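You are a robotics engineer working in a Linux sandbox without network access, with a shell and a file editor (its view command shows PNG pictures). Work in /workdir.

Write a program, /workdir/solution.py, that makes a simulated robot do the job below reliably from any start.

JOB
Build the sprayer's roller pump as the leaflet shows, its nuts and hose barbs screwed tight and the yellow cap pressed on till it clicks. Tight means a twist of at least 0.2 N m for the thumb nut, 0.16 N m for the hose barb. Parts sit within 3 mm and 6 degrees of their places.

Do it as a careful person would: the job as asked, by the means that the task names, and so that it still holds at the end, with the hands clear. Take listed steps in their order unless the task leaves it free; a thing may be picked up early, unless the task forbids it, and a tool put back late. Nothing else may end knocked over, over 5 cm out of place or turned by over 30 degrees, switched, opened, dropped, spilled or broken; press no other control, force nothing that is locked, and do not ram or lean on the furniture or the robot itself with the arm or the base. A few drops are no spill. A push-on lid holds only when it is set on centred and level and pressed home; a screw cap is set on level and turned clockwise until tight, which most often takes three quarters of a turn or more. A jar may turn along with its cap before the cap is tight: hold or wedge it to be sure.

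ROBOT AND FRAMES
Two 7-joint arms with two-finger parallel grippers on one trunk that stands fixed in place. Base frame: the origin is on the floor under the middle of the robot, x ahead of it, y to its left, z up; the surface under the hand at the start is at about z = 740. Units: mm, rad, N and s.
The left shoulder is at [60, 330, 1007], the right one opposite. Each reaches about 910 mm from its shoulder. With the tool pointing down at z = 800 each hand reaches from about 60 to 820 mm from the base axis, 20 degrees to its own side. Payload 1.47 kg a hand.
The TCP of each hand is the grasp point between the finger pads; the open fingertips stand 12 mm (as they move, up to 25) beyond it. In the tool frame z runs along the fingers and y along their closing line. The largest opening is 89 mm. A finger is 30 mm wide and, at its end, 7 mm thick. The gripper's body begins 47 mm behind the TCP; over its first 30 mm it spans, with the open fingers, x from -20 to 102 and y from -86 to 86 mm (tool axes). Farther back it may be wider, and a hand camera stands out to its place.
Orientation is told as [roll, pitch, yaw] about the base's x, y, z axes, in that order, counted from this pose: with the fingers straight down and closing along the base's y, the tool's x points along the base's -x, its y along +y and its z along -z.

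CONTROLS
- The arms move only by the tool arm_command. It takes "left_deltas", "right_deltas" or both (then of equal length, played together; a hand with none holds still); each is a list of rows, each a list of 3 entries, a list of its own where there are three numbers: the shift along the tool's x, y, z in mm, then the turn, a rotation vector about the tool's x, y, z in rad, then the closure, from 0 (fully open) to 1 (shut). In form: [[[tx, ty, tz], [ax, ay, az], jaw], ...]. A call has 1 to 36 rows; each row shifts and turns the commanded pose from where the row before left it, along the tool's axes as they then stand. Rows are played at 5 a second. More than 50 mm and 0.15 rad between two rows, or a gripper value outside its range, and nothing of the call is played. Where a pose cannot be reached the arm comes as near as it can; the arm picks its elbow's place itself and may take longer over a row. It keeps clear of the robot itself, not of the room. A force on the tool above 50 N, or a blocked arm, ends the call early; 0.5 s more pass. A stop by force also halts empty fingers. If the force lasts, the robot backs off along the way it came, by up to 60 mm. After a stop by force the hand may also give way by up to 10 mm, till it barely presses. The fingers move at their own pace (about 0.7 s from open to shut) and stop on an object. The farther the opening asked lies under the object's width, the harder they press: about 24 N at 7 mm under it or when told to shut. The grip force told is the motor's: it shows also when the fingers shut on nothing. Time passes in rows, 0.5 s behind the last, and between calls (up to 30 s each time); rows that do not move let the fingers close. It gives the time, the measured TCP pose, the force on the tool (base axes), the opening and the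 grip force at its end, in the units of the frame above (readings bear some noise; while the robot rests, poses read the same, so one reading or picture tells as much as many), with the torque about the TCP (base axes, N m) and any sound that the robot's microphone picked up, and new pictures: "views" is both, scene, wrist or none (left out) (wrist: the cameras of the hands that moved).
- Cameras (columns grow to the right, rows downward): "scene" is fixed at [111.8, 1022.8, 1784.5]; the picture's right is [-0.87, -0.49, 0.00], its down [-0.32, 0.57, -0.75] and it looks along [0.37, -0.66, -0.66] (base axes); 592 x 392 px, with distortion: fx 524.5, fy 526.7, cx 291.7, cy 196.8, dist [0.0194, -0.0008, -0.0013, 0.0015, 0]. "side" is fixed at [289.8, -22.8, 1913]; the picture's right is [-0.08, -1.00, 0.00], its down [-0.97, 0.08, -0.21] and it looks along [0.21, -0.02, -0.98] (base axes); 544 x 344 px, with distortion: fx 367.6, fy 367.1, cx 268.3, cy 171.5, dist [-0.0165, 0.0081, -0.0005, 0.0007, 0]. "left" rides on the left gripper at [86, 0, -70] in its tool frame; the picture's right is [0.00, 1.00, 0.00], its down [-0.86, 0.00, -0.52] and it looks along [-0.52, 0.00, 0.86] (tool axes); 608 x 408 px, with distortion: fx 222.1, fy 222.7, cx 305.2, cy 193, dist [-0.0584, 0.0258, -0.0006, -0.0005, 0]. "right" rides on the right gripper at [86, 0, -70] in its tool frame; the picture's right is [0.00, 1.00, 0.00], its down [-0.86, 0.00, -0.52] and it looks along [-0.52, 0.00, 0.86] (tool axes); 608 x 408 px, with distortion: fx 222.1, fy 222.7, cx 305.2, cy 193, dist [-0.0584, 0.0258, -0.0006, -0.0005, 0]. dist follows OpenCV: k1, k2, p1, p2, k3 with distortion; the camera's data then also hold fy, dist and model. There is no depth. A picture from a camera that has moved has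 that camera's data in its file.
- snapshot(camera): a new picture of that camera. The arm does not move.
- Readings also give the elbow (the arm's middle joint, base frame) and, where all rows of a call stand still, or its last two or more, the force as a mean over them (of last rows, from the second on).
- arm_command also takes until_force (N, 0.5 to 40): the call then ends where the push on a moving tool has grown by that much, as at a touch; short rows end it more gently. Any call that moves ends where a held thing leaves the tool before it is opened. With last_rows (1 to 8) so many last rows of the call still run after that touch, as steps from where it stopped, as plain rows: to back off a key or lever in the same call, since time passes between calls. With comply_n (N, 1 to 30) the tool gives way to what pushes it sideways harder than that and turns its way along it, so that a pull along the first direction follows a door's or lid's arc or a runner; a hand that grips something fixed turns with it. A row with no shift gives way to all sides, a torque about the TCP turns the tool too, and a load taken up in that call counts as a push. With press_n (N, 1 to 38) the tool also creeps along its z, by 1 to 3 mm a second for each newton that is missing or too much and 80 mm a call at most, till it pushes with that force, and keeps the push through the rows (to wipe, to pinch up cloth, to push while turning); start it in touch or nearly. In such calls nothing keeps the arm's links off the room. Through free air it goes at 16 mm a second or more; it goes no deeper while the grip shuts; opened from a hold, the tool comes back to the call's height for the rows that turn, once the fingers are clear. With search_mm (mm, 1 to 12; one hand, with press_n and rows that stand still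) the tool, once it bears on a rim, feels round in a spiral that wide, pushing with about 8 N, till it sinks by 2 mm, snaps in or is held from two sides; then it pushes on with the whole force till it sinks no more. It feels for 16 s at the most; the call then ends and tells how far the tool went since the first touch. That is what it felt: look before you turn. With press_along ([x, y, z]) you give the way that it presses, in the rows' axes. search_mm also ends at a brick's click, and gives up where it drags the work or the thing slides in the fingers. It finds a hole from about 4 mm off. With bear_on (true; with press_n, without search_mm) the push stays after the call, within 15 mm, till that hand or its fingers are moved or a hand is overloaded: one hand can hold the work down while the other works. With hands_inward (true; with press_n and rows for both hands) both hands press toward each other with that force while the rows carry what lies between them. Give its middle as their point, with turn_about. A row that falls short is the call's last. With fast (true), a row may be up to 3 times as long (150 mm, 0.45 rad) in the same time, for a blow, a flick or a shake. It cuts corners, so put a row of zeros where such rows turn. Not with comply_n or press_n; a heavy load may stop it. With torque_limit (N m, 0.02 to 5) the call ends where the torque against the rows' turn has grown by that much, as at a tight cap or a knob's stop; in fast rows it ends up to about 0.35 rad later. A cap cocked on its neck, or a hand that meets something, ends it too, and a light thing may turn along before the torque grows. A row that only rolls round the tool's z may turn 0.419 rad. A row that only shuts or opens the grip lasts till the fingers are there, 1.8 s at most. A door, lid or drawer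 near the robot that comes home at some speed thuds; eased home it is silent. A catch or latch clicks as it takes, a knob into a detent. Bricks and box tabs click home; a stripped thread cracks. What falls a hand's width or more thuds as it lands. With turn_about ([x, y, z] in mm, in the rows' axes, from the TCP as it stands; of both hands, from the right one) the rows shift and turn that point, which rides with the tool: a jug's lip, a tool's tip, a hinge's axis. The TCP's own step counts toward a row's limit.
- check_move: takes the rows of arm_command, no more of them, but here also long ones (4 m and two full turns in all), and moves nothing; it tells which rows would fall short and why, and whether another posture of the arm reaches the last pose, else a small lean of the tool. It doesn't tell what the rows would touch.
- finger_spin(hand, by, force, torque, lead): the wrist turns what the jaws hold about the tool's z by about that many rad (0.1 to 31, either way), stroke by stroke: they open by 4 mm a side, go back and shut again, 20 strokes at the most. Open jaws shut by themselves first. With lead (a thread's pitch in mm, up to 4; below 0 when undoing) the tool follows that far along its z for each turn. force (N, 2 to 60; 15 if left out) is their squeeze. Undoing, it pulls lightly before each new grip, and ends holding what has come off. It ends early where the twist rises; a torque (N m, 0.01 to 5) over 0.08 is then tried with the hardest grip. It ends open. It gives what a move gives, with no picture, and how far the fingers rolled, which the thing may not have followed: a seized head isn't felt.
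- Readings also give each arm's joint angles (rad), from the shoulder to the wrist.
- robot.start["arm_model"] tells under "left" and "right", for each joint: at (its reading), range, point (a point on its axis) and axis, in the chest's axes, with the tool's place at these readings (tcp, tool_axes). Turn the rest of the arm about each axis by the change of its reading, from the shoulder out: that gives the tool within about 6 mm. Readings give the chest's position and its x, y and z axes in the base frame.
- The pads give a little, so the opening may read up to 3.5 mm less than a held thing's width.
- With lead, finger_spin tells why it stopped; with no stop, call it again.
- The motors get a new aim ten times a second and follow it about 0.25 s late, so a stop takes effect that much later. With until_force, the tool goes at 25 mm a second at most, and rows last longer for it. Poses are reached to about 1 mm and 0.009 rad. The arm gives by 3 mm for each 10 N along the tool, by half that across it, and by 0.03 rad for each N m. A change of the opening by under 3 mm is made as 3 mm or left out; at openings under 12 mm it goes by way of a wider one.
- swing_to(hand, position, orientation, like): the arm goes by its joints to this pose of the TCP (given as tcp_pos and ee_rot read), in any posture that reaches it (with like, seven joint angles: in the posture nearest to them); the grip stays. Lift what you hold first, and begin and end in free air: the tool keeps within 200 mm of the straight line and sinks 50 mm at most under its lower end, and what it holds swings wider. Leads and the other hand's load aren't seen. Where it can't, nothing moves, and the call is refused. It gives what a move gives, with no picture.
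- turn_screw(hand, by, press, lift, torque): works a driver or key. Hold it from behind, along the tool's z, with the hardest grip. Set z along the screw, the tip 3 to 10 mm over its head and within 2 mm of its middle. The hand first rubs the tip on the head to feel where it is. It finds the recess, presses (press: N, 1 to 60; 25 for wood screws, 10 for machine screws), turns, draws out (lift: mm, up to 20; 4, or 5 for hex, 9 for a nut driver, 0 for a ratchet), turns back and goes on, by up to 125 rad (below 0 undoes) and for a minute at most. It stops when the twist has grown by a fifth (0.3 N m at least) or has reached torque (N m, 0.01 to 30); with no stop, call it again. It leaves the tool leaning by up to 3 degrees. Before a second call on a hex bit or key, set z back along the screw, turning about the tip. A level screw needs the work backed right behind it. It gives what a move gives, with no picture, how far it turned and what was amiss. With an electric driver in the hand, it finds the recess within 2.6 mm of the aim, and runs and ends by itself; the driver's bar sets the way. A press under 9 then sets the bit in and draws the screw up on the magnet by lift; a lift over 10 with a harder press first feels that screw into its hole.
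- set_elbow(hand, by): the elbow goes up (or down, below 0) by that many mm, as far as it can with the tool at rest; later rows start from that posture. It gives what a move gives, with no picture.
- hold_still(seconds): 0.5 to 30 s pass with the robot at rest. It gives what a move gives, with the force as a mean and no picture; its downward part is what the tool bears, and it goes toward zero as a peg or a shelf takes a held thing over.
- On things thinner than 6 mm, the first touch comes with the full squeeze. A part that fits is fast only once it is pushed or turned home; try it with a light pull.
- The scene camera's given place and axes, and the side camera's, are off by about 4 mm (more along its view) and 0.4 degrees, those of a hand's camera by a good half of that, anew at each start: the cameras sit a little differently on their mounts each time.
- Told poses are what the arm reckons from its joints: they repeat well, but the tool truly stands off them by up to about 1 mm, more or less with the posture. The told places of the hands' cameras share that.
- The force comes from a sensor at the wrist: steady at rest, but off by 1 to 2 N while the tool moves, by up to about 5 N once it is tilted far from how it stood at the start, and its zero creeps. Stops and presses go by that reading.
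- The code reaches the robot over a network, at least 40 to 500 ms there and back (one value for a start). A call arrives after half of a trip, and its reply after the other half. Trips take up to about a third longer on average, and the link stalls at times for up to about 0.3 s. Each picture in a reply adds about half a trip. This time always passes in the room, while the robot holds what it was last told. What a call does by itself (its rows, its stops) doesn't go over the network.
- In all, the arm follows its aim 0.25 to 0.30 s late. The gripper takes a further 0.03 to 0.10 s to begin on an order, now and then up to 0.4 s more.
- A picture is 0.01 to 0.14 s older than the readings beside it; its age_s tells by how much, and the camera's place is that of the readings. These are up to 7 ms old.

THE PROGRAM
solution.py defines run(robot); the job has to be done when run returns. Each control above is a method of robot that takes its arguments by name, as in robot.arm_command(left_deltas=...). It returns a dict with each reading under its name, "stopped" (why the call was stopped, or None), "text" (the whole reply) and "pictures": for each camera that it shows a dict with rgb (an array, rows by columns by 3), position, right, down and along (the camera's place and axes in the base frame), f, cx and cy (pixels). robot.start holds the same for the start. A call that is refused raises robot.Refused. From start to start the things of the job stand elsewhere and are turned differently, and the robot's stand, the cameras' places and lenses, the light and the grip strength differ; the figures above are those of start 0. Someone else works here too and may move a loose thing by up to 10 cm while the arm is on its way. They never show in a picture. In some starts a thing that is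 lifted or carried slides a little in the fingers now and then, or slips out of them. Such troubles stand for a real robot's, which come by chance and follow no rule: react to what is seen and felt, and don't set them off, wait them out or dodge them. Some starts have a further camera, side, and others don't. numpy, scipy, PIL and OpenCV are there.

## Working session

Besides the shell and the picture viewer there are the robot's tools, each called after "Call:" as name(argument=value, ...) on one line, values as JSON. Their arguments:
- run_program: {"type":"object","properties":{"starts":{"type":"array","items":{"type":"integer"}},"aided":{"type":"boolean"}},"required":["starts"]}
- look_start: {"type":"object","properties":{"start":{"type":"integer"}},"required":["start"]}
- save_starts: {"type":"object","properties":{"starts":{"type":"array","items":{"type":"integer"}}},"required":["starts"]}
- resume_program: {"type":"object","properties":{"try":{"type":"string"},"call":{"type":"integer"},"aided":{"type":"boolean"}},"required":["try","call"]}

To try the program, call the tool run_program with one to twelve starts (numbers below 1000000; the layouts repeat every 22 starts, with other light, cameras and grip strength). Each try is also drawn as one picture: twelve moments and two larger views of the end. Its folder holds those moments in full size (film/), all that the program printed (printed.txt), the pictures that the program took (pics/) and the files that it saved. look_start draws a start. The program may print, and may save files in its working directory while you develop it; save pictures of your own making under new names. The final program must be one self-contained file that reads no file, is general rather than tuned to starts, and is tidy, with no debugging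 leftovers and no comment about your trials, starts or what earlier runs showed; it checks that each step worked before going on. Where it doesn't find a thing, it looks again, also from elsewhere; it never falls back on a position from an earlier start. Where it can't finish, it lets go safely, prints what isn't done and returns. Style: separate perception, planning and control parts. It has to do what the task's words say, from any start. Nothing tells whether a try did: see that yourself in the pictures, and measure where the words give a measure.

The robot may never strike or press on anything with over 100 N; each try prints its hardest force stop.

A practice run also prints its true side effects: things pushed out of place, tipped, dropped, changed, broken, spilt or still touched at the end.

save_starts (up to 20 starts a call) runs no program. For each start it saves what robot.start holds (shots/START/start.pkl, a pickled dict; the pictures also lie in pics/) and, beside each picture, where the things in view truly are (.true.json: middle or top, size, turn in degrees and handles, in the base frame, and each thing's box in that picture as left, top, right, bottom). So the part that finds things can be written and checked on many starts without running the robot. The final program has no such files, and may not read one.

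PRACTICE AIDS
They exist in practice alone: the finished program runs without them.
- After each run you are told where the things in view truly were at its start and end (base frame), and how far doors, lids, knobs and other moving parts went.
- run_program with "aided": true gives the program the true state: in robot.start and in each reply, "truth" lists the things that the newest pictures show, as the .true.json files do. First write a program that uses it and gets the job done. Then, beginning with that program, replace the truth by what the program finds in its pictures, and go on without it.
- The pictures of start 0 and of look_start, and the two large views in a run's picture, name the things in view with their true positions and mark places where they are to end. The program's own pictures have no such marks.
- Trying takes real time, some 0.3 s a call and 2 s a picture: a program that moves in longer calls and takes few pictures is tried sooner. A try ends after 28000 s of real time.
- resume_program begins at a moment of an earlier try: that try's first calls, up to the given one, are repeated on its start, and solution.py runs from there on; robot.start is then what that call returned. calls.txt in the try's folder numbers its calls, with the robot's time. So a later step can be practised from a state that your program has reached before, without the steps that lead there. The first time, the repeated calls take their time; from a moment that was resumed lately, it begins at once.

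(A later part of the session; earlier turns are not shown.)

```bash
cd /workdir; cat src/20_view.py src/25_world.py
```

```text
# ======================================================================================================================
# Perception
# ======================================================================================================================

TABLE_COLOUR = np.array([92.0, 118.0, 102.0])
DOUBTFUL, LIKELY, SURE = 0.7, 0.98, 1.15
MOUNT_SPREAD = np.array([2.5, 2.5, 2.5, 0.005, 0.005, 0.005])

# Tests on a pixel's redness log(R/G), blueness log(B/G) and brightness (the table's is 1), after white balance.
COLOURS = {
    'table': lambda red, blue, light: red < -0.125,
    'pale': lambda red, blue, light: ((red > -0.125) & (red < 0.125 - 0.2 * blue) & (blue > -0.28 - 0.7 * red)
                                      & (light > np.clip(0.9 + 1.5 * blue - red, 0.5, 0.78))),
    'ivory': lambda red, blue, light: (red > -0.125) & (red < 0.15) & (blue < 0.01) & (blue > -0.3) & (light > 0.8),
    'dark': lambda red, blue, light: (red > -0.125) & (red < 0.2) & (blue > -0.3) & (light < 0.82),
    'yellow': lambda red, blue, light: (red > -0.1) & (blue < -0.27) & (blue < -0.13 - 1.7 * red) & (light > 0.3),
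    'wood': lambda red, blue, light: (red > 0.11) & (blue < -0.08) & (blue > -0.13 - 1.7 * red) & (light > 0.8),
    'brown': lambda red, blue, light: (red > 0.08) & (blue < 0.2 - 0.55 * red) & (light < 1.05),
    'grey': lambda red, blue, light: abs(red) < 0.125,
    'shiny': lambda red, blue, light: (red > -0.1) & (blue > -0.15 - 0.9 * red) & (light > 0.7),
    'orange': lambda red, blue, light: (red > 0.25) & (blue < -0.3 * red) & (blue > -0.13 - 1.7 * red),
    'red': lambda red, blue, light: (red > 0.5) & (blue > -0.3),
}


class Camera:
    """A hand's camera: its pose in the tool frame, as told and as now known, and its last known colour balance."""

    def __init__(self, picture, tool):
        axes = np.column_stack([picture['right'], picture['down'], picture['along']])
        self.told_mount = inverse(tool) @ frame(picture['position'], Rotation.from_matrix(axes).as_matrix())
        self.mount, self.gain = self.told_mount, np.ones(3)

    def balance(self, rgb):
        """Sets the gains that give the table its known colour, if enough of it shows."""
        pixels = rgb[::2, ::2].reshape(-1, 3) + 1.0
        pixels = pixels[pixels[:, 1] > 35]
        green = np.log(pixels[:, 1] / pixels[:, 0]) + 0.5 * np.log(pixels[:, 1] / pixels[:, 2])
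        greenest = np.sort(green)[-1000:].min(initial=1)
        if greenest > 0.15:
            self.gain = TABLE_COLOUR / np.median(pixels[green > greenest - 0.15], axis=0)


class View:
    """One picture of a hand's camera, rid of its distortion."""

    def __init__(self, picture, camera, tool, width):
        self.camera, self.tool, self.width = camera, tool, width
        self.lens = np.array([[picture['f'], 0, picture['cx']], [0, picture['fy'], picture['cy']], [0, 0, 1]])
        self.size = picture['rgb'].shape[1::-1]
        camera.balance(picture['rgb'])
        source, _ = cv2.initUndistortRectifyMap(self.lens, np.asarray(picture['dist'], float), None, self.lens,
                                                self.size, cv2.CV_32FC2)
        image = cv2.remap((picture['rgb'] * camera.gain).astype(np.float32), source, None, cv2.INTER_CUBIC)
        self.image = cv2.GaussianBlur(image, (0, 0), 0.6)
        self.inside = ((source > 0) & (source < np.subtract(self.size, 1))).all(axis=2)
        self.remount()

    def remount(self):
        """Takes over the camera's place on its mount as now known."""
        self.pose = self.tool @ self.camera.mount
        self.eye = self.pose[:3, 3]
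        self.matrix = self.lens @ inverse(self.pose)[:3]
        covered = (~self.inside).astype(np.uint8)
        for solid in gripper(round(self.width)).solids[:6]:
            cv2.fillConvexPoly(covered, self.silhouette(apply(self.tool @ GRIPPER_IN_TOOL, solid.corners())), 1)
        covered[int(0.86 * self.size[1]):] = 1
        covered[0] = covered[:, 0] = covered[:, -1] = 1
        self.clear = cv2.dilate(covered, np.ones((7, 7), np.uint8)) == 0
        self.masks = {}

    def project(self, points):
        seen = points @ self.matrix[:, :3].T + self.matrix[:, 3]
        return seen[..., :2] / np.maximum(seen[..., 2:], 1)

    def silhouette(self, points):
        return cv2.convexHull(self.project(points).round().clip(-5000, 5000).astype(np.int32))

    def places(self, points):
        """Where points fall in the flattened picture; points outside it fall on its border."""
        u, v, w = self.matrix[:, :3] @ points.reshape(-1, 3).T + self.matrix[:, 3:]
        w = np.maximum(w, 1)
        columns = np.minimum(np.maximum(u / w + 0.5, 0), self.size[0] - 1).astype(np.int32)
        rows = np.minimum(np.maximum(v / w + 0.5, 0), self.size[1] - 1).astype(np.int32)
        return (rows * self.size[0] + columns).reshape(points.shape[:-1])

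    def rays(self, pixels):
        flat = (np.asarray(pixels, float) - self.lens[:2, 2]) / np.diag(self.lens)[:2]
        return unit(np.concatenate([flat, np.ones_like(flat[..., :1])], axis=-1)) @ self.pose[:3, :3].T

    def at_height(self, pixels, z):
        rays = self.rays(pixels)
        return self.eye + rays * (z - self.eye[2]) / np.minimum(rays[..., 2:], -0.05)

    def mask(self, colour):
        if colour not in self.masks:
            r, g, b = cv2.split(np.maximum(self.image, 0) + 2)
            self.masks[colour] = COLOURS[colour](np.log(r / g), np.log(b / g), g / TABLE_COLOUR[1]) & self.clear
        return self.masks[colour]

    def sees(self, points, others=()):
        """Which points show in the picture, covered neither by the gripper nor by other things."""
        seen = self.clear.take(self.places(points))
        for other in others:
            if seen.any():
                seen[seen] = ~other.hides(points[seen], self.eye)
        return seen

    def nearest_edges(self, pixels, normals, span):
        """Offsets (px) along the normals to the picture's nearest strong edges, and the strengths of these."""
        offsets = np.arange(-round(2 * span) - 2, round(2 * span) + 3) / 2
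        profile = 0
        for side in (-1, 0, 1):
            line = (pixels + side * normals[:, ::-1] * [-1, 1])[:, None] + normals[:, None] * offsets[:, None]
            profile = profile + cv2.remap(self.image, line.astype(np.float32), None, cv2.INTER_CUBIC) / 3
        slope = norm(profile[:, 2:] - profile[:, :-2])
        before, here, after = slope[:, :-2], slope[:, 1:-1], slope[:, 2:]
        offsets = offsets[2:-2]
        merit = np.where((here > before) & (here >= after), np.sqrt(here) * np.exp(-(offsets / span) ** 2 / 0.72), 0)
        best = np.arange(len(pixels)), merit.argmax(axis=1)
        bend = np.minimum(before[best] - 2 * here[best] + after[best], -1e-6)
        fine = np.clip(0.25 * (before[best] - after[best]) / bend, -0.5, 0.5)
        in_shade = np.maximum(1, np.sqrt(200 / (norm(profile[:, 2:-2][best]) + 20)))
        return offsets[best[1]] + fine, np.where(merit[best] > 0, here[best] * in_shade, 0)


def in_the_way(thing, others, eye):
    """The other things that come near the line of sight to a thing."""
    middle = thing.middle
    length = norm(eye - middle)
    toward = (eye - middle) / length
    near = []
    for other in others:
        away = other.middle - middle
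        miss = norm(away - toward * np.clip(away @ toward, 0, length))
        if other is not thing and miss < other.kind.shape.reach + thing.kind.shape.reach:
            near.append(other)
    return near


def outline(thing, view, others):
    """The thing's edges that the view shows, as points and tangents."""
    eye = apply(inverse(thing.pose), view.eye)
    points, tangents = thing.kind.shape.edges(eye)
    shown = view.sees(apply(thing.pose, points))
    shown[shown] = ~thing.kind.shape.hides(points[shown], eye)
    points, tangents = apply(thing.pose, points[shown]), tangents[shown] @ thing.pose[:3, :3].T
    shown = view.sees(points, in_the_way(thing, others, view.eye))
    return points[shown], tangents[shown]


def edge_equations(thing, view, points, tangents, span):
    """How far the picture's edges lie from the thing's, and how that changes as the thing or the camera moves."""
    pixels = view.project(points)
    along = unit(view.project(points + 0.1 * tangents) - pixels)
    normals = along[:, ::-1] * [1, -1]
    misses, strengths = view.nearest_edges(pixels, normals, span)
    pull = np.column_stack([np.sum((view.project(points + 0.1 * axis) - pixels) * normals, 1) / 0.1
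                            for axis in (X, Y, Z)])
    by_thing = np.hstack([pull, np.cross(points - thing.middle, pull)])
    axes = view.pose[:3, :3]
    by_camera = -np.hstack([pull @ axes, np.cross(points - view.eye, pull) @ axes])
    return misses, np.clip((strengths - 4) / 14, 0, 1), by_thing, by_camera


def resting_spread(thing, place=6.0, height=0.4):
    """How far a thing on a level top may be off, as a 6x6 covariance of shift and turn."""
    spread = np.diag([place ** 2, place ** 2, height ** 2, 0.003 ** 2, 0.003 ** 2, 0])
    standing = abs(thing.axis[2]) > 0.99
    if not standing or thing.kind.period:
        spread[5, 5] = 0.15 ** 2
    if not standing:
        tipping = unit(np.cross(Z, thing.axis))
        spread[3:, 3:] += 0.02 ** 2 * np.outer(tipping, tipping)
        if thing.kind is ROTOR:
            spread[3:, 3:] += 0.15 ** 2 * np.outer(thing.axis, thing.axis)
    return spread + 1e-8 * np.eye(6)


def fit(things, spread, views, others=(), spans=(5, 3.5, 2.5, 1.5, 1.5), camera=None):
    """Moves the things, and the camera on its mount if one is given, until their edges lie on the pictures' edges.

    spread is the covariance of the things' shifts and turns. Returns the share of the edges that are borne out.
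    """
    size = 6 * len(things) + 6
    stiffness = np.linalg.inv(block_diag(spread, np.diag(MOUNT_SPREAD ** 2)))
    moved, borne_out = np.zeros(size), 0.0
    if camera:
        moved[-6:] = np.concatenate(offset(np.eye(4), inverse(camera.told_mount) @ camera.mount))
    for span in spans:
        rows, misses, weights = [], [], []
        for (k, thing), view in itertools.product(enumerate(things), views):
            points, tangents = outline(thing, view, [*things, *others])
            if len(points) > 3:
                zoom = max(1.0, view.lens[0, 0] / norm(thing.middle - view.eye)) if span > 2 else 1.0
                miss, weight, by_thing, by_camera = edge_equations(thing, view, points, tangents, span * zoom)
                row = np.zeros((len(points), size))
                row[:, 6 * k:6 * k + 6] = by_thing
                row[:, -6:] = by_camera * (view.camera is camera)
                rows.append(row / zoom), misses.append(miss / zoom), weights.append(weight)
        if not rows:
            return 0.0
        rows, misses, weights = np.vstack(rows), np.concatenate(misses), np.concatenate(weights)
        step = np.zeros(size)
        for _ in range(6):
            trust = weights / (1 + ((misses - rows @ step) / (0.25 * span)) ** 2)
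            step = np.linalg.solve(rows.T @ (rows * trust[:, None]) + stiffness,
                                   rows.T @ (trust * misses) - stiffness @ moved)
        moved += step
        for thing, own in zip(things, step.reshape(-1, 6)):
            thing.pose = shifted(turned(thing.pose, own[3:], thing.middle), own[:3])
        if camera:
            camera.mount = camera.mount @ frame(step[-6:-3], turn(step[-3:]))
            for view in views:
                view.remount()
        borne_out = float(np.mean(weights * (abs(misses - rows @ step) < 0.9)))
    return borne_out


def colour_share(colour, points, views, others=()):
    """For each point, the share of the views in which it shows in this colour."""
    hits, counts = 0.0, 0.0
    for view in views:
        places = view.places(points)
        seen = view.sees(points[0], others)[None] if others else view.clear.take(places)
        hits, counts = hits + (seen & view.mask(colour).take(places)), counts + seen
    return (hits + 0.005) / (counts + 0.01)


def likeness(spots, poses, views, others=()):
    """How well poses agree with the pictures' colours, 1 at best. A single pose may have others in front of it."""
    score = 1.0
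    for colour, points, weight in spots:
        points = points @ poses[:, :3, :3].transpose(0, 2, 1) + poses[:, None, :3, 3]
        share = colour_share(colour, points, views, others)
        score = score - abs(weight) * (1 - share if weight > 0 else share ** 3).mean(axis=1)
    return score


def wrong_ends(thing, views):
    """How strongly the views show a hole where the thing has a closed end, or none where it has one: 0 to 1."""
    wrong, weights, radius = 0.0, 0.1, max(thing.kind.bores, default=0)
    for bore, z, outward in zip(thing.kind.bores, (0, thing.kind.height), (-1, 1)):
        inner, rim = (apply(thing.pose, ring(r, z, 8)) for r in (0.5 * radius, radius + 2))
        for view in views:
            weight = max(0.0, outward * unit(view.eye - rim.mean(axis=0)) @ thing.axis - 0.3) * view.sees(rim).all()
            darkest, around = (view.image[..., 1].take(view.places(points)) for points in (inner, rim))
            hollow = darkest.min() < 0.7 * np.median(around)
            wrong, weights = wrong + weight * (hollow != (bore > 0)), weights + weight
    return wrong / weights


def examine(thing, views, others, place=6.0):
    """Fits a resting thing to the views. Returns how well its edges, and how well its colours, are borne out."""
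    edges = fit([thing], resting_spread(thing, place), views, others)
    tall = [other for other in others if other.kind.height > 50]
    return edges - 0.4 * wrong_ends(thing, views), likeness(thing.kind.spots, thing.pose[None], views, tall)[0]


def bright_disc(centre, radius, view, others):
    """The middle of a bright level disc within a few mm of a point; None if too little of its rim shows."""
    spokes = ring(1, 0, 36)
    spokes = spokes[view.sees(centre + (radius + 1) * spokes + 2 * Z, others)]
    if len(spokes) < 24:
        return None
    centres = centre + np.array([(x, y, 0) for x, y in itertools.product(np.linspace(-4.5, 4.5, 37), repeat=2)])
    inner, outer = (cv2.remap(view.image[..., 1], view.project(centres[:, None] + r * spokes).astype(np.float32), None,
                              cv2.INTER_LINEAR) for r in (radius - 0.6, radius + 0.6))
    return centres[(inner - outer).mean(axis=1).argmax()]


def best_views(point, views, others, count=5):
    """The views that show a point from nearest and steepest."""
    around = point + np.vstack([ring(8, 0, 4), [[0, 0, 0]]])
    clear = [view for view in views if view.sees(around, others).sum() >= 4]
    return sorted(clear, key=lambda view: norm(view.eye - point) / unit(view.eye - point)[2] ** 2)[:count]


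def blobs(colour, view, reach, explained=None):
    """The middles of patches of a colour that may be things of some reach.

    With a list of things that explain some of the picture, these are left out and long patches are halved.
< truncated lines 285-296 >
...ize < 8:
            pixels = np.argwhere(labels == label)[:, ::-1]
            along = (pixels - middles[label]) @ np.linalg.eigh(np.cov(pixels.T))[1][:, 1]
            yield from (pixels[side * along > 0].mean(axis=0) for side in (-1, 1))
        elif 0.15 < size < 4:
            yield middles[label]


def levels_under(point, fixtures):
    """The heights at which something may rest near a point."""
    levels = [TABLE]
    for fixture in fixtures:
        if fixture.distance(np.array([[point[0], point[1], TABLE + 1]]))[0] < 20:
            levels += [TABLE + level for level in fixture.kind.levels]
    return levels


def guess_rest(kind, rotations, level, view, pixel, views):
    """The resting thing of a kind, near a pixel's line of sight, that agrees best with the views; and its likeness."""
    poses = []
    for rotation in rotations:
        middle = rotation @ kind.spots[0][1].mean(axis=0)
        lift = level - (kind.shape.corners @ rotation[2]).min()
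        poses.append(frame(view.at_height(pixel, lift + middle[2]) - middle, rotation))
    poses = np.array(poses)
    for stage, step in enumerate(np.geomspace(max(6, kind.shape.reach / 5), 1.5, 3 + int(kind.shape.reach / 50))):
        poses = np.repeat(poses, 9, axis=0)
        poses[:, :2, 3] += np.tile(list(itertools.product((-step, 0, step), repeat=2)), (len(poses) // 9, 1))
        scores = likeness(kind.spots, poses, views)
        poses = poses[np.argsort(-scores)[:max(60 >> stage, 8)]]
    return Thing(kind, poses[0]), float(scores.max())


def overlap(thing, others):
    """The greatest share of a thing that lies inside one of the others."""
    inner = apply(thing.pose, thing.kind.spots[0][1])
    return max((np.mean(other.distance(inner) < -1.5) for other in others), default=0.0)


def apart(thing, others):
    return overlap(thing, others) <= 0.1


def borne(thing, others):
    """Whether the table or another thing lies right under the thing's lowest points."""
    corners = thing.corners
    lowest = corners[corners[:, 2] < corners[:, 2].min() + 1]
    return lowest[0, 2] < TABLE + 2 or any(other.distance(lowest.mean(axis=0)) < 3 for other in others)


def on_bench(point):
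    return 230 < point[0] < 1000 and abs(point[1]) < 900


def recognise(kinds, view, pixel, views, others):
    """The resting thing of one of the kinds that best explains the views near a pixel's line of sight; its score."""
    levels = levels_under(view.at_height(pixel, TABLE + 20), others)
    guesses = [guess_rest(kind, rotations, level, view, pixel, views[:4])
               for kind in kinds for rotations in kind.rests() for level in levels]
    guesses = [(thing, score) for thing, score in guesses if borne(thing, others) and apart(thing, others)]
    least = max([0.5] + [score for _, score in guesses]) - 0.3
    scores = {thing: examine(thing, views, others) for thing, score in guesses if score > least}
    if not scores:
        return None, 0.0

    def merit(thing):
        return scores[thing][0] + scores[thing][1] / 2

    best = max(scores, key=merit)
    if scores[best][0] < 0.6 and sum(scores[best]) > DOUBTFUL:
        scores.update({thing: examine(thing, views, others) for thing in best.slid() if apart(thing, others)})
        best = max(scores, key=merit)
    return best, sum(scores[best])


def detect(kinds, views, known, wanted=on_bench, enough=1):
    """Finds resting things of some kinds that share a colour. Returns them with their scores, the surest first.

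    If the patches of that colour do not yield enough, it goes on to what is left of them, for things may touch.
    """
    colour, reach = kinds[0].colour, max(kind.shape.reach for kind in kinds)
    found, sure = [], []
    for leftovers in (False, True):
        explained = [thing for thing in known + sure if thing.kind.colour == colour] if leftovers else None
        seeds = [(view, pixel) for view in views if len(sure) < enough for pixel in blobs(colour, view, reach, explained)]
        tried = []
        for view, pixel in sorted(seeds, key=lambda seed: seed[0].rays(seed[1])[2]):
            spot, others = view.at_height(pixel, TABLE + 20), known + sure
            if len(sure) == enough or not wanted(spot) or sum(norm(spot - other) < 0.5 * reach for other in tried) > 1:
                continue
            if any(other.hides(spot[None] - 10 * unit(view.eye - spot), view.eye)[0]
                   for other in others if other.kind.colour == colour or other.kind.height > 30):
                continue
            tried.append(spot)
            witnesses = best_views(spot, views, known) or [view]
            thing, score = recognise(kinds, view, pixel, witnesses, others)
            if score > DOUBTFUL and wanted(thing.middle):
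                found.append((score if len(witnesses) > 1 else min(score, LIKELY), thing))
                sure += [thing] * int(found[-1][0] > SURE)
    distinct = []
    for score, thing in sorted(found, key=lambda pair: -pair[0]):
        if apart(thing, [other for _, other in distinct]):
            distinct.append((score, thing))
    return distinct


def perched_pose(kind, pump, views, others, random):
    """The pose over the pump, at any tilt, that agrees best with the views' colours: a narrowing random search."""
    zone = (-70, -105, FACE - 10), (70, 105, FACE + 55)
    middles, turns = random.uniform(*zone, (12000, 3)), Rotation.from_rotvec(np.zeros((12000, 3)))
    for step in (8, 8, 6, 4, 3, 2, 1.4, 1, 0):
        poses = np.tile(np.eye(4), (len(middles), 1, 1))
        poses[:, :3, :3], poses[:, :3, 3] = turns.as_matrix(), middles - turns.apply(kind.shape.middle)
        scores = likeness(SPOTS_ON_PUMP.get(kind, kind.spots), pump.pose @ poses, views)
        for other in (other for other in others if other.kind.colour == kind.colour):
            scores -= other.distance(apply(pump.pose, middles)) < 5
        best = np.repeat(np.argsort(-scores)[:50], 80)
        middles = np.clip(middles[best] + random.normal(0, step / 2, (len(best), 3)), *zone)
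        turns = Rotation.from_rotvec(random.normal(0, step / 10, (len(best), 3))) * turns[best]
    return pump.pose @ poses[best[0]]


def find_perched(kind, places, pump, views, others):
    """The thing that best explains the views if it rests on top of the pump or at one of the places; its score."""
    random, scores = np.random.default_rng(), {}

    def weigh(pose, spin):
        thing = Thing(kind, turned(pose, spin, apply(pose, kind.shape.middle)))
        edges = [fit([thing], np.diag([3, 3, 3, 0.2, 0.2, 0.2]) ** 2, views, others) for _ in range(2)][-1]
        colours = likeness(SPOTS_ON_PUMP.get(kind, kind.spots), thing.pose[None], views)[0]
        scores[thing] = edges - 0.4 * wrong_ends(thing, views) + colours / 2 - 2 * overlap(thing, others)

    guess = perched_pose(kind, pump, views, others, random)
    for spin in np.array([0 * X, 2 * X, X, -X, Y, -Y]) * np.pi / 2:
        weigh(guess, guess[:3, :3] @ spin)
    for place, spin in itertools.product(places, np.unique(kind.period * np.arange(3) / 3)):
        weigh(place, spin * Z)
    for _ in range(15):
        weigh(max(scores, key=scores.get).pose, random.normal(0, 0.25, 3))
    best = max(scores, key=scores.get)
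    return best.base_down(), scores[best]


class Bench:
    """The table top as far as the views show it, with the leaflet and whatever else stands about on it."""

    PITCH, CORNER = 5.0, np.array([150.0, -950.0, TABLE])

    def __init__(self, views):
        self.cells = self.grid(190, 400) + self.CORNER
        bare = np.any([view.mask('table').take(view.places(self.cells)) for view in views], axis=0)
        labels, _ = ndimage.label(ndimage.binary_opening(bare, iterations=2))
        top = self.cells[labels == 1 + np.bincount(labels.ravel(), minlength=2)[1:].argmax()]
        self.top = Prism(cv2.convexHull(top[:, :2].astype(np.float32))[:, 0], -1e4, 1e4)
        self.covered = ~bare & (self.top.distance(self.cells) < 0)

    def grid(self, *counts):
        return np.moveaxis(np.indices((*counts, 1)), 0, -1)[:, :, 0] * self.PITCH

    def holds(self, points, margin=10):
        return self.top.distance(np.asarray(points)) < -margin

    def leaflet(self):
        """The leaflet is known by its foot edge, with covered table behind it and bare table before and beside it."""
        half, finds = LEAFLET_WIDTH / 2 - self.PITCH, []
        for yaw in np.radians(np.arange(-45, 46)):
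            local = (self.grid(101, 101) - [50 * self.PITCH, 50 * self.PITCH, 0]) @ turn(Z * yaw)
            under = box(0, 40, -half, half, -1, 1).distance(local) < 0
            around = (box(-25, 40, -half - 25, half + 25, -1, 1).distance(local) < 0) & ~under
            scores = cv2.filter2D(self.covered.astype(np.float32), -1, under / under.sum() - around / around.sum())
            finds.append((scores.max(), yaw, self.cells.reshape(-1, 3)[scores.argmax()]))
        score, yaw, place = max(finds, key=lambda find: find[0])
        return [Thing(TENT, frame(place - 2 * heading(yaw), turn(Z * yaw)) @ LEAFLET_STANDING)] * int(score > 0.6)

    def clutter(self, known):
        """Columns over the wider patches of covered table that no known thing explains."""
        unexplained = self.covered.copy()
        for thing in known:
            shadow = Prism(cv2.convexHull(thing.corners[:, :2].astype(np.float32))[:, 0], -1e4, 1e4)
            unexplained[unexplained] = shadow.distance(self.cells[unexplained]) > (90 if thing.kind is TENT else 15)
        labels, count = ndimage.label(ndimage.binary_opening(unexplained, np.ones((9, 9))))
        plans = [cv2.convexHull(self.cells[labels == 1 + k, :2].astype(np.float32))[:, 0] for k in range(count)]
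        return [Thing(Kind('clutter', 1, Shape([Prism(plan, 0, 200)]), 'pale'), frame(TABLE * Z)) for plan in plans]


class World:
    """What is known of the bench: the pump, the parts in it, the loose parts, and the things to keep clear of."""

    def __init__(self, pump):
        self.pump, self.bench = pump, None
        self.fixtures, self.seated, self.loose, self.doubtful = [], [], [], []

    @property
    def things(self):
        return [self.pump, *self.seated, *self.fixtures, *self.loose]

    @property
    def rotor(self):
        return next(thing for thing in self.seated if thing.kind is ROTOR)

    def besides(self, *things):
        return [other for other in self.things if other not in things]

    def lacking(self, kind):
        return kind.count - sum(thing.kind is kind for thing in self.things)

    def open_ground(self, point):
        return self.bench.holds(point) and all(fixture.distance(point) > 3 for fixture in self.fixtures
                                               if not fixture.kind.levels)

    def add_found(self, kinds, views, into):
        """Looks for things of some kinds in the views and adds as many as are lacking."""
        for _, group in itertools.groupby(kinds, key=lambda kind: kind.colour if kind is not PLATE else None):
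            group = [kind for kind in group if self.lacking(kind)]
            if group:
                for score, thing in detect(group, views, self.things, self.open_ground, sum(map(self.lacking, group))):
                    (into if score > LIKELY and self.lacking(thing.kind) else self.doubtful).append(thing)

    def add_perched(self, kind, places, views):
        """Looks for a part that has come to rest on top of the pump, or sticks at one of the places."""
        close = best_views(apply(self.pump.pose, (SHAFT_TOP + 5) * Z), views, [], 8)
        thing, score = find_perched(kind, places, self.pump, close, self.things)
        self.loose += [thing] * int(score > DOUBTFUL)

    def map_bench(self, views):
        """Finds everything on the bench that is not yet in the pump."""
        self.bench = Bench(views)
        self.fixtures, self.loose, self.doubtful = self.bench.leaflet(), [], []
        self.add_found((ROLLER_RACK, ROTOR_BLOCK), views, self.fixtures)
        self.add_found(PARTS, views, self.loose)
        self.fixtures += self.bench.clutter(self.things)

    def confirm(self, thing, views):
        """Fits a loose part to close views, tipped over if that suits them better. Returns whether it is there."""
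        others = self.besides(thing)
        edges = examine(thing, views, others, 3.0)[0]
        for rival in list(thing.other_rests()) if thing.kind.bores else []:
            if (more := examine(rival, views, others)[0]) > edges + 0.1:
                thing.pose, edges = rival.pose, more
        bare = colour_share('table', apply(thing.pose, thing.kind.spots[0][1])[None], views).mean()
        return edges > 0.4 and bare < 0.2

    def end_face_share(self, thing, views):
        """How much of a sunken part's end face shows in its colour; what is hidden counts half."""
        colour, radius = END_FACES[thing.kind]
        points = apply(thing.pose, ring(radius, thing.kind.height, 24))
        return colour_share(colour, points[None], views, self.besides(thing)).mean()

    def locate_rollers(self, views):
        """Finds where each seated roller stands in its slot."""
        offsets = {thing: [] for thing in self.seated if thing.kind is ROLLER}
        for view in views:
            self.locate_pump([view])
            for roller, seen in offsets.items():
                top = bright_disc(apply(roller.pose, ROLLER.height * Z), 8.2, view, [self.pump, self.rotor])
                seen += [] if top is None else [top - self.rotor.middle]
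        for roller, seen in offsets.items():
            if seen:
                roller.pose[:2, 3] = (self.rotor.middle + np.median(seen, axis=0))[:2]

    def calibrate(self, views):
        """Finds how a camera sits on its mount, from its views of the bare pump body from all sides."""
        for _ in range(5):
            self.pump.pose[2, 3] = TABLE
            fit([self.pump], resting_spread(self.pump, height=0.05), views, spans=(12, 9, 7, 5, 3.5, 2.5, 1.5, 1.5),
                camera=views[0].camera)

    def locate_pump(self, views, others=()):
        """Fits the pump and the parts in it to the views, as one piece but for the rotor's turn and a little play."""
        things = [self.pump] + [thing for thing in self.seated if thing.kind in (ROTOR, PLATE)]
        spread = np.kron(np.ones((len(things),) * 2), np.diag([2.0, 2.0, 1.5, 0, 0, 0]) ** 2)
        play = {PUMP: (0.01, 0.002), ROTOR: (0.15, 0.1), PLATE: (0.3, 0.01)}
        spread += block_diag(*[np.diag([shift, shift, 0.05, 0.001, 0.001, spin]) ** 2
                               for shift, spin in (play[thing.kind] for thing in things)])
        before = self.pump.pose
        borne_out = fit(things, spread, views, [*self.besides(*things), *others], spans=(3, 2.5, 1.5, 1.5))
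        for thing in self.seated:
            if thing not in things:
                thing.pose = self.pump.pose @ inverse(before) @ thing.pose
        return borne_out
```

```bash
cd /workdir; cat src/30_plan.py
```

```text
# ======================================================================================================================
# Planning
# ======================================================================================================================

FACINGS = np.arange(24) * np.pi / 12
HALF_FINGER = 15.3


@dataclass(frozen=True)
class Grip:
    """The stretch of a part that the fingers take: its width, its ends, and how far along it the tips go."""
    width: float
    low: float
    high: float
    depth: float
    on_shoulder: bool = False


GRIPS = {ROTOR: Grip(15, 61.6, 111, 31, True), ROLLER: Grip(19, 0, 44, 14), PLATE: Grip(47.2, 8, 24, 14, True),
         NUT: Grip(25.4, 11, 23, 11), SEAL: Grip(34.6, 0, 8, 6.5), BEARING: Grip(35, 0, 11, 8),
         BARB: Grip(18.8, 24.6, 52, 24, True), CAP: Grip(24.4, 0, 21.5, 13.5)}


@dataclass(frozen=True)
class Thread:
    """How far a part advances in one turn, and the twist (N m) that makes it tight."""
    lead: float
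    tight: float


THREADS = {NUT: Thread(1.25, 0.2), BARB: Thread(2.0, 0.16)}


@dataclass(frozen=True)
class Seat:
    """A part's place in the pump, with heights over the pump's base.

    The part's base is at height when seated, at entry when it begins to go in, and at release when the fingers have
    brought it in as far as a push can. rim is the height of what surrounds a part that sinks in.
    """
    kind: Kind
    index: int
    height: float
    entry: float
    release: float
    rim: float = 0.0

    @property
    def top(self):
        """Where fingertips come to rest on the seated part or its rim."""
        return max(self.height + self.kind.height, self.rim)

    def pose(self, world, height=None):
        """The pose of the seated part, or of the part over its seat with its base at some height."""
        pump = world.pump.pose
        if self.kind is ROLLER:
            rotor = world.rotor.pose
            slot = heading(azimuth(rotor[:3, 0]) + 2 * np.pi * self.index / SLOTS)
            widest = BORE_RADIUS - GRIPS[ROLLER].width / 2 + slot @ pump[:3, :2] @ BORE_CENTRE
            place = rotor[:3, 3] + slot * min((SLOT_RADIUS - 0.5 + widest) / 2, SLOT_RADIUS + 0.4)
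        else:
            place = apply(pump, {NUT: STUDS, BARB: PORTS}.get(self.kind, np.zeros((1, 3)))[self.index])
        return frame([*place[:2], pump[2, 3] + (height or self.height)], turn(Z * azimuth(pump[:3, 0])))


POCKET, POCKET_RIM = FACE + POCKET_FLOOR, FACE + BOSS_TOP

# The leaflet's steps, in its order.
SEATS = [Seat(kind, index, *heights) for kind, *heights in (
    (ROTOR, FLOOR - STUB, FACE - STUB, FLOOR - STUB),
    (ROLLER, FLOOR, FACE, FLOOR + GRIPS[ROLLER].depth + 2.5, FACE),
    (PLATE, FACE, SHAFT_TOP, FACE),
    (NUT, FACE + PLATE_THICKNESS, STUD_TOP, STUD_TOP - 7),
    (SEAL, POCKET, SHAFT_TOP, POCKET_RIM, POCKET_RIM),
    (BEARING, POCKET + SEAL.height, SHAFT_TOP, POCKET_RIM - 2, POCKET_RIM),
    (BARB, PORT_TOP - THREAD_LENGTH, PORT_TOP, PORT_TOP - 5.5),
    (CAP, SHAFT_TOP - 16, SHAFT_TOP, SHAFT_TOP - 15)) for index in range(kind.count)]


@dataclass
class Grasp:
    """A way to take a part: the tool's pose, the part's width once held, its span as it lies, the opening for it."""
    tool: np.ndarray
    width: float
    span: float
    opening: float = 0.0
    cost: float = 0.0

    @property
    def neat(self):
        return self.span == self.width


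@dataclass
class Plan:
    """One hand takes a part and lets go of it with the tool at release: in a seat, or else on the table."""
    hand: str
    thing: Thing
    grasp: Grasp
    release: np.ndarray
    cost: float
    seat: Seat = None

    @property
    def goal(self):
        """The part's pose when it is let go."""
        return self.release @ inverse(self.grasp.tool) @ self.thing.pose


def tool_pose(position, facing, lean=0.0):
    """The tool pointing down with its camera toward facing; a lean above 0 raises the camera."""
    return frame(position, turn(Z * (facing + np.pi)) @ turn(Y * lean) @ TOOL_DOWN)


def upright(tool, position):
    """The tool at a position, turned the shortest way to point straight down."""
    return frame(position, turn_onto(tool[:3, 2], -Z) @ tool[:3, :3])


def nearest_to(points, thing, within):
    near = points[norm(points - thing.middle) < thing.kind.shape.reach + within]
    return float(thing.distance(near).min()) if len(near) else within


def room(tool, opening, obstacles, load=None, balls=None, enough=25.0):
    """How much nearer the gripper, its load and the arm could safely come to the table or an obstacle."""
    fingers, rest = (apply(tool, points) for points in gripper_skin(round(opening)))
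    groups = [(fingers, 1.0), (rest, 5.0)]
    groups += [] if load is None else [(apply(tool, load), 1.0)]
    groups += [] if balls is None else [(balls, 60.0)]
    least = min([enough, rest[:, 2].min() - TABLE - 6] + ([] if balls is None else [balls[:, 2].min() - TABLE - 70]))
    for obstacle in obstacles:
        if norm(obstacle.middle - tool[:3, 3]) < obstacle.kind.shape.reach + 420:
            least = min(least, *(nearest_to(points, obstacle, enough + gap) - gap for points, gap in groups))
    return least


def room_from_above(tool, opening, obstacles, balls):
    """The room that there is on the way straight down to a pose."""
    least = room(tool, opening, obstacles, balls=balls)
    for rise in (15, 35):
        if least > 0:
            least = min(least, room(shifted(tool, rise * Z), opening, obstacles))
    return least


def crowding(least_room):
    return 6 / (least_room + 1.5)


def side_grasp(thing, facing, lean, aside=0.0):
    """The fingers close across the part's axis, which lies so far aside from their middle."""
    grip, tool = GRIPS[thing.kind], tool_pose((0, 0, 0), facing, lean)
    along, across = tool[:3, 2] @ thing.axis, norm(np.cross(tool[:3, 2], thing.axis))
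    place = grip.high - grip.depth if along < 0 else grip.low + grip.depth
    if grip.on_shoulder:
        back = HALF_FINGER * across if along < 0 else HALF_FINGER * (1 + along) / max(across, 0.1)
        place = max(grip.high - grip.depth, grip.low + 1 + back)
    lying = abs(thing.axis[2]) < 0.5
    if lying and along < 0:
        place = max(place, (grip.low + 1.5) * grip.on_shoulder + 1 + HALF_FINGER * across - 5 * along)
    elif lying and thing.kind.two_ended:
        place = min(place, grip.high + 5 - HALF_FINGER * across - 5 * along)
    tip = apply(thing.pose, place * Z) + 5 * lying * tool[:3, 2]
    short = max(0.0, thing.corners[:, 2].min() + 1.5 + HALF_FINGER * abs(np.sin(lean)) - tip[2])
    if lean and not lying:
        slide = np.clip(short / np.sin(lean), -10.0, 10.0)
        tip, short = tip + slide * tool[:3, 0], short - slide * np.sin(lean)
    tool[:3, 3] = tip + short * Z - fingertip(grip.width) * tool[:3, 2] + aside * tool[:3, 0]
    return Grasp(tool, grip.width, grip.width, cost=2 * abs(lean) + abs(aside) / 9) if place < grip.high + 4 else None


def neat_grasps(thing):
    """Grasps that hold a part in a known way."""
    tilt, toward = tilt_of(thing.pose), azimuth(thing.axis)
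    if np.sin(tilt) < 0.07:
        leans = np.radians((0, 12, 24, 33, 42) if tilt < 1 else (-34, -30, 0, 24, 42, 57))
        found = [side_grasp(thing, facing, lean) for facing in FACINGS for lean in leans]
    elif tilt < 0.7:
        found = [side_grasp(thing, toward + flip, sign * tilt + more)
                 for flip, sign in ((np.pi, 1), (0, -1)) for more in (0, 0.3, 0.6)]
    else:
        found = [side_grasp(thing, toward + flip, lean)
                 for flip in (0, np.pi) for lean in np.radians((-34, -30, -25, 0, 15, 30, 42))]
    return [grasp for grasp in found if grasp]


def rough_grasp(thing, tool, spot):
    """The fingers close round a spot on a lying part's axis, and the part swivels into line between them."""
    slant = abs(tool[:3, 1] @ thing.axis)
    width = GRIPS[thing.kind].width if slant < 0.7 else thing.kind.height
    tool = frame(apply(thing.pose, spot * Z) + (4 - fingertip(width)) * tool[:3, 2], tool[:3, :3])
    skin = apply(inverse(tool) @ thing.pose, thing.kind.skin)
    between = skin[abs(skin[:, 0]) < HALF_FINGER + 2.5, 1]
    if 0.7 < slant < 0.95 or not len(between):
        return None
    tool = tool @ frame(Y * (between.min() + between.max()) / 2)
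    span = np.ptp(between)
    low = min(apply(tool, gripper_skin(round(gap))[0])[:, 2].min() for gap in (width, span + 7))
    sunk = max(0.0, thing.corners[:, 2].min() + 1.2 - low)
    tool = shifted(tool, sunk * Z)
    core = apply(inverse(tool) @ thing.pose, np.outer(np.arange(thing.kind.height), Z))
    held = np.sum((abs(core[:, 0]) < HALF_FINGER) & (core[:, 2] < fingertip(width)))
    cost = 2 + 2 * np.arccos(-tool[2, 2]) + 3 * min(slant, 1 - slant) + abs(core[:, 0].mean()) / 15 + 8 / (held + 1)
    return Grasp(tool, width, span, cost=cost) if sunk < 3 and held > 6 else None


def awkward_grasps(thing):
    """More grasps, for a part that lies in a narrow place or far off. They only serve to move it."""
    if abs(thing.axis[2]) > 0.5:
        found = [side_grasp(thing, facing, lean, aside) for facing in np.append(FACINGS, FACINGS + np.pi / 24)
                 for lean, aside in [(0, -9), (0, 9), (0.3, -9), (0.3, 9), (0.5, 0), (0.75, 0), (0.88, 0), (1, 0)]
                 if np.sin(tilt_of(thing.pose)) < 0.07]
    else:
        tools = [tool_pose((0, 0, 0), azimuth(thing.axis) + facing, lean) @ frame(rotation=turn(X * roll))
                 for facing in FACINGS for lean in (-0.3, 0, 0.3, 0.55, 0.8, 1) for roll in (-0.33, 0, 0.33)]
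        found = [rough_grasp(thing, tool, spot) for tool in tools for spot in np.linspace(-4, thing.kind.height + 4, 5)]
    return [grasp for grasp in found if grasp]


def set_down(thing, grasp, righted):
    """The pose in which a part is let go, over the origin; None if the tool would lean too far for it.

    A righted part is turned about the fingers' closing line: from lying to standing, or from upside down to lying.
    """
    pointing, change = grasp.tool[:3, 2], np.eye(3)
    if righted and (not grasp.neat or abs(grasp.tool[:3, 1] @ thing.axis) > 0.5):
        return None
    if righted and thing.axis[2] < -0.7:
        change = turn_onto(thing.axis, -unit(pointing * [1, 1, 0] + 1e-6 * X))
    elif righted:
        change = turn_onto(thing.axis, -Z if thing.kind.two_ended and pointing @ thing.axis > 0 else Z)
    pose = frame(rotation=change) @ shifted(thing.pose, -thing.middle)
    pose[2, 3] += TABLE - apply(pose, thing.kind.shape.corners)[:, 2].min()
    tool = pose @ inverse(thing.pose) @ grasp.tool
    fingers, rest = (apply(tool, points)[:, 2].min() - TABLE for points in gripper_skin(round(grasp.width)))
    drop = max(0.0, 1 - fingers, 5 - rest)
    fine = tool[2, 2] < -0.4 and tool[2, 0] > -0.58 and drop < (3 if abs(pose[2, 2]) > 0.99 and thing.kind.height > 15 else 11)
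    return shifted(pose, drop * Z) if fine else None


class Planner:
    """Chooses hands, grasps, places and ways."""

    def __init__(self, world, arms):
        self.world, self.arms = world, arms
        self.shunned = []

    def shun(self, plan):
        """Makes other plans preferred to one that has failed."""
        self.shunned += [(plan.hand, plan.grasp.tool), (plan.hand, plan.release)]

    def nearest_hand(self, point):
        return min(self.arms, key=lambda hand: norm(point - self.arms[hand].shoulder))

    def reachable(self, hand, tools, rise):
        """For tool poses: the postures, which of them serve with room above, and what they cost."""
        tools = np.array(tools)
        angles, fine = self.arms[hand].solve(np.concatenate([tools, frame(rise * Z) @ tools]))
        angles, fine = angles[:len(tools)], fine.reshape(2, -1).all(axis=0)
        strain = 2 * np.maximum(0, 1 - angles[:, 3]) + 2 * np.maximum(0, 0.3 - angles[:, 5])
        for tried in (tool for other, tool in self.shunned if other == hand):
            strain += 1.5 * ((norm(tools[:, :3, 3] - tried[:3, 3]) < 25) & (tools[:, :3, 0] @ tried[:3, 0] > 0.9))
        return angles, fine, strain + 0.15 * abs(angles[:, 6]) + 0.2 * abs(angles[:, 4])

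    def free_grasps(self, hand, thing, grasps):
        """Those of the grasps that the hand can make, the best first."""
        if not grasps:
            return
        angles, fine, strain = self.reachable(hand, [grasp.tool for grasp in grasps], 40)
        costs = strain + [grasp.cost for grasp in grasps]
        obstacles, waiting = self.world.besides(thing), []
        for k in sorted(np.flatnonzero(fine), key=lambda k: costs[k]):
            while waiting and waiting[0].cost < costs[k] + crowding(25):
                yield waiting.pop(0)
            grasp, balls = grasps[k], self.arms[hand].balls(angles[k])[0]
            for gap, extra in ((7, 0), (3.5, 0.8)):
                opening = min(grasp.span + 2 * gap, 88)
                least = room_from_above(grasp.tool, opening, obstacles, balls)
                if least > 0:
                    waiting.append(replace(grasp, opening=opening, cost=costs[k] + extra + crowding(least)))
                if least > 4:
                    break
            waiting.sort(key=lambda free: free.cost)
        yield from waiting

    def best_release(self, hand, thing, grasp, goals, costs, gap, rise):
        """The best of the tool poses that bring the part to one of the goals: cost and index, or None."""
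        tools = np.array(goals) @ inverse(thing.pose) @ grasp.tool
        angles, fine, strain = self.reachable(hand, tools, rise)
        costs = strain + costs + 0.1 * abs(angles[:, 6] - self.arms[hand].solve(grasp.tool)[0][0, 6])
        obstacles, best = self.world.besides(thing), None
        for k in sorted(np.flatnonzero(fine), key=lambda k: costs[k])[:60]:
            if best and best[0] < costs[k] + crowding(8):
                break
            balls = self.arms[hand].balls(angles[k])[0]
            least = room_from_above(shifted(tools[k], 3 * Z), grasp.width + 2 * gap, obstacles, balls)
            if least > 0 and (not best or costs[k] + crowding(least) < best[0]):
                best = costs[k] + crowding(least), k, tools[k]
        return best

    def seat_release(self, hand, thing, grasp, seat):
        period = thing.kind.period if thing.kind is not BARB else 0
        spins = np.arange(0, 2 * np.pi - 0.01, period) if period else FACINGS
        goals = [turned(seat.pose(self.world, seat.release), Z * spin) for spin in spins]
        return self.best_release(hand, thing, grasp, goals, 0, 3.5, seat.entry - seat.release + 10)

    def serves(self, hand, seat):
        """Whether the hand could put a part into the seat."""
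        thing = Thing(seat.kind, seat.pose(self.world))
        facing = azimuth(thing.middle - self.arms[hand].shoulder)
        return self.seat_release(hand, thing, side_grasp(thing, facing, 0), seat) is not None

    def into_seat(self, hand, thing, seats):
        """A plan that takes the part along its axis and puts it straight into one of the seats."""
        grasps = [grasp for grasp in neat_grasps(thing) if grasp.tool[:3, 2] @ thing.axis < -0.995]
        for grasp in itertools.islice(self.free_grasps(hand, thing, grasps), 5):
            for seat in seats:
                best = self.seat_release(hand, thing, grasp, seat)
                if best:
                    return Plan(hand, thing, grasp, best[2], grasp.cost + best[0], seat)
        return None

    def free_spots(self, thing, hands):
        """Places on the table, clear of everything else, that one of the hands reaches with ease; the nearest first."""
        spots = np.array([(x, y, TABLE) for x in range(320, 720, 35) for y in range(-520, 700, 35)])
        spots = spots[self.world.bench.holds(spots, 70)]
        away = np.array([norm((spots - self.arms[hand].shoulder)[:, :2]) for hand in hands])
        spots = spots[((away > 360) & (away < 640)).any(axis=0)]
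        gaps = np.min([other.distance(spots + 10 * Z) for other in self.world.besides(thing)], axis=0)
        gaps -= thing.kind.shape.reach
        costs = (norm(spots - thing.middle) + 0.5 * norm(spots - self.world.pump.middle)) / 300 + 30 / (gaps.clip(1) + 5)
        order = [k for k in np.argsort(costs) if gaps[k] > 20]
        return spots[order], costs[order]

    def table_releases(self, hand, thing, grasp, takers, righted):
        """Plans that set a grasped part down within the takers' reach; if it will not stand there, each turned anew."""
        spots, costs = self.free_spots(thing, takers)
        near = np.flatnonzero(norm((spots - self.arms[hand].shoulder)[:, :2]) < 680)[:30:3]
        pose = set_down(thing, grasp, righted)
        if pose is None or not len(near):
            return
        goals = [frame(spots[k] * [1, 1, 0], turn(Z * yaw)) @ pose for k in near for yaw in FACINGS]
        extra = np.repeat(costs[near], len(FACINGS))
        for _ in range(1 if abs(pose[2, 2]) > 0.99 else 12):
            best = self.best_release(hand, thing, grasp, goals, extra, 6, 60)
            if not best:
                break
            yield Plan(hand, thing, grasp, best[2], grasp.cost + best[0] + 3)
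            extra[best[1] % len(FACINGS)::len(FACINGS)] += 5

    def onto_table(self, hand, thing, grasps, takers, righted):
        """Plans that take a part with one of the grasps and set it down within the takers' reach."""
        grasps = [grasp for grasp in grasps if set_down(thing, grasp, righted) is not None]
        for grasp in itertools.islice(self.free_grasps(hand, thing, grasps), 6):
            yield from self.table_releases(hand, thing, grasp, takers, righted)

    def put_away(self, hand, thing, grasp):
        """A plan that sets a held part down anywhere, or None."""
        plans = (self.table_releases(hand, thing, grasp, [hand], righted) for righted in (True, False))
        return next(itertools.chain.from_iterable(plans), None)

    def plan(self, things, seats, last_hand):
        """The next move that brings one of the parts nearer to one of the seats, or None."""
        hands = sorted(self.arms, key=lambda hand: hand != last_hand)
        served = {hand: list(itertools.islice((seat for seat in seats if self.serves(hand, seat)), 2))
                  for hand in hands}
        takers = [hand for hand in hands if served[hand]]
        for hand in hands:
            nearest = sorted(things, key=lambda thing: norm(thing.middle - self.arms[hand].shoulder))
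            plans = (self.into_seat(hand, thing, served[hand]) for thing in nearest if served[hand])
            if plan := next((plan for plan in plans if plan), None):
                return plan
        for grasps_of, thing in itertools.product((neat_grasps, awkward_grasps), things if takers else []):
            if plan := self.bring_nearer(thing, grasps_of(thing), hands, takers):
                return plan
        for thing in things if takers else []:
            if plan := self.clear_around(thing, hands):
                return plan
        return None

    def clear_around(self, thing, hands):
        """A plan that takes the nearest loose neighbour away from a part."""
        gaps = {other: other.distance(thing.middle) for other in self.world.loose if other is not thing}
        for other in sorted((other for other in gaps if gaps[other] < 90), key=gaps.get):
            if plan := self.bring_nearer(other, neat_grasps(other) + awkward_grasps(other), hands, hands):
                return plan
        return None

    def bring_nearer(self, thing, grasps, hands, takers):
        """A plan that stands the part within the takers' reach, or else leaves it where it can be righted."""
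        for righted in (True, False):
            fetchers = takers if righted and thing.axis[2] > -0.7 else hands
            plans = [next((plan for plan in self.onto_table(hand, thing, grasps, fetchers, righted)
                           if self.leads_on(plan, takers)), None) for hand in hands]
            if any(plans):
                return min(filter(None, plans), key=lambda plan: plan.cost)
        return None

    def leads_on(self, plan, takers):
        """Whether the plan leaves the part standing, or where it can be righted."""
        thing, pose = plan.thing, plan.thing.pose
        thing.rest_at(plan.goal)
        further = (plan for hand in self.arms
                   for plan in itertools.islice(self.onto_table(hand, thing, neat_grasps(thing), takers, True), 2))
        possible = thing.axis[2] > 0.99 or any(self.leads_on(plan, takers) for plan in further)
        thing.pose = pose
        return possible

    def roller_push(self, roller):
        """The hand and tool pose that set a long edge of the shut fingertips across the outer half of a roller's top."""
        outward = unit((roller.middle - self.world.rotor.middle) * [1, 1, 0])
        edge = apply(roller.pose, ROLLER.height * Z) + 4.5 * outward
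        tools = [turned(tool_pose(edge - 7 * outward + fingertip(0) * Z, azimuth(outward) + side * np.pi / 2),
                        0.1 * np.cross(Z, outward), edge) for side in (-1, 1)]
        choices = []
        for hand in self.arms:
            _, fine, strain = self.reachable(hand, tools, 60)
            choices += [(cost, hand, tool) for cost, tool in zip(strain + 10 * ~fine, tools)]
        return min(choices, key=lambda choice: choice[0])[1:]

    def lookout(self, hand, thing, preferred=None):
        """A tool pose from which the hand's camera has the clearest view of a thing; the preferred one if it serves."""
        arm, others = self.arms[hand], self.world.besides(thing)
        points = apply(thing.pose, thing.kind.spots[0][1])
        bearing = azimuth(thing.middle - arm.shoulder)
        choices = [] if preferred is None else [preferred]
        choices += [tool_pose(thing.middle + height * Z, bearing + facing, lean)
                    for height in (110, 160) for facing in sorted(wrap(FACINGS[::2]), key=abs) for lean in (0, 0.6)]
        best = -np.inf, None
        for tool in map(arm.within_reach, choices):
            eye = apply(tool, CAMERA_IN_TOOL)
            hidden = np.any([other.hides(points, eye) for other in others], axis=0).mean()
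            in_sight = unit(thing.middle - eye) @ tool[:3, :3] @ CAMERA_SIGHT > 0.88
            merit = in_sight - hidden + min(0.0, room(tool, 50, [thing, *others]))
            if merit > 0.8:
                return tool
            best = max(best, (merit, tool), key=lambda pair: pair[0])
        return best[1]

    def way(self, hand, start, angles, goal, opening, load):
        """Poses to pass through, straight up from the start first and straight down to the goal last."""
        arm, obstacles = self.arms[hand], self.world.things
        skin = np.vstack([gripper_skin(round(opening))[0]] + ([] if load is None else [load]))
        best = -np.inf, None
        for pull, floor in itertools.product((0, 130), TABLE + np.array([65, 90, 120, 155, 200])):
            ends = [arm.within_reach(shifted(pose, max(0, floor - apply(pose, skin)[:, 2].min()) * Z))
                    for pose in (start, goal)]
            postures = list(arm.solve(ends)[0])
            if ends[0][2, 3] < start[2, 3] + 1:
                ends[0], postures[0] = start, angles
            if pull:
                middle = arm.forward(np.mean(postures, axis=0)[None])[0][0]
                ends.insert(1, shifted(middle, pull * unit((arm.shoulder - middle[:3, 3]) * [1, 1, 0])))
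                posture, fine = arm.solve(ends[1])
                if not fine[0]:
                    continue
                postures.insert(1, posture[0])
            path = np.vstack([np.linspace(a, b, 4 + int(12 * abs(b - a)[:4].max() + 3 * abs(b - a)[4:].max()))
                              for a, b in zip(postures, postures[1:])])
            tools = arm.forward(path)[0]
            rooms = [min(room(tool, opening, obstacles, load, balls), apply(tool, skin)[:, 2].min() - TABLE - 10)
                     for tool, balls in zip(tools, arm.balls(path))]
            merit = min(rooms) - min(22, rooms[0] - 2, rooms[-1] - 2) if min(rooms) > 8 else min(rooms) - 22
            if merit >= 0:
                return ends
            best = max(best, (merit, ends), key=lambda pair: pair[0])
        return best[1]
```

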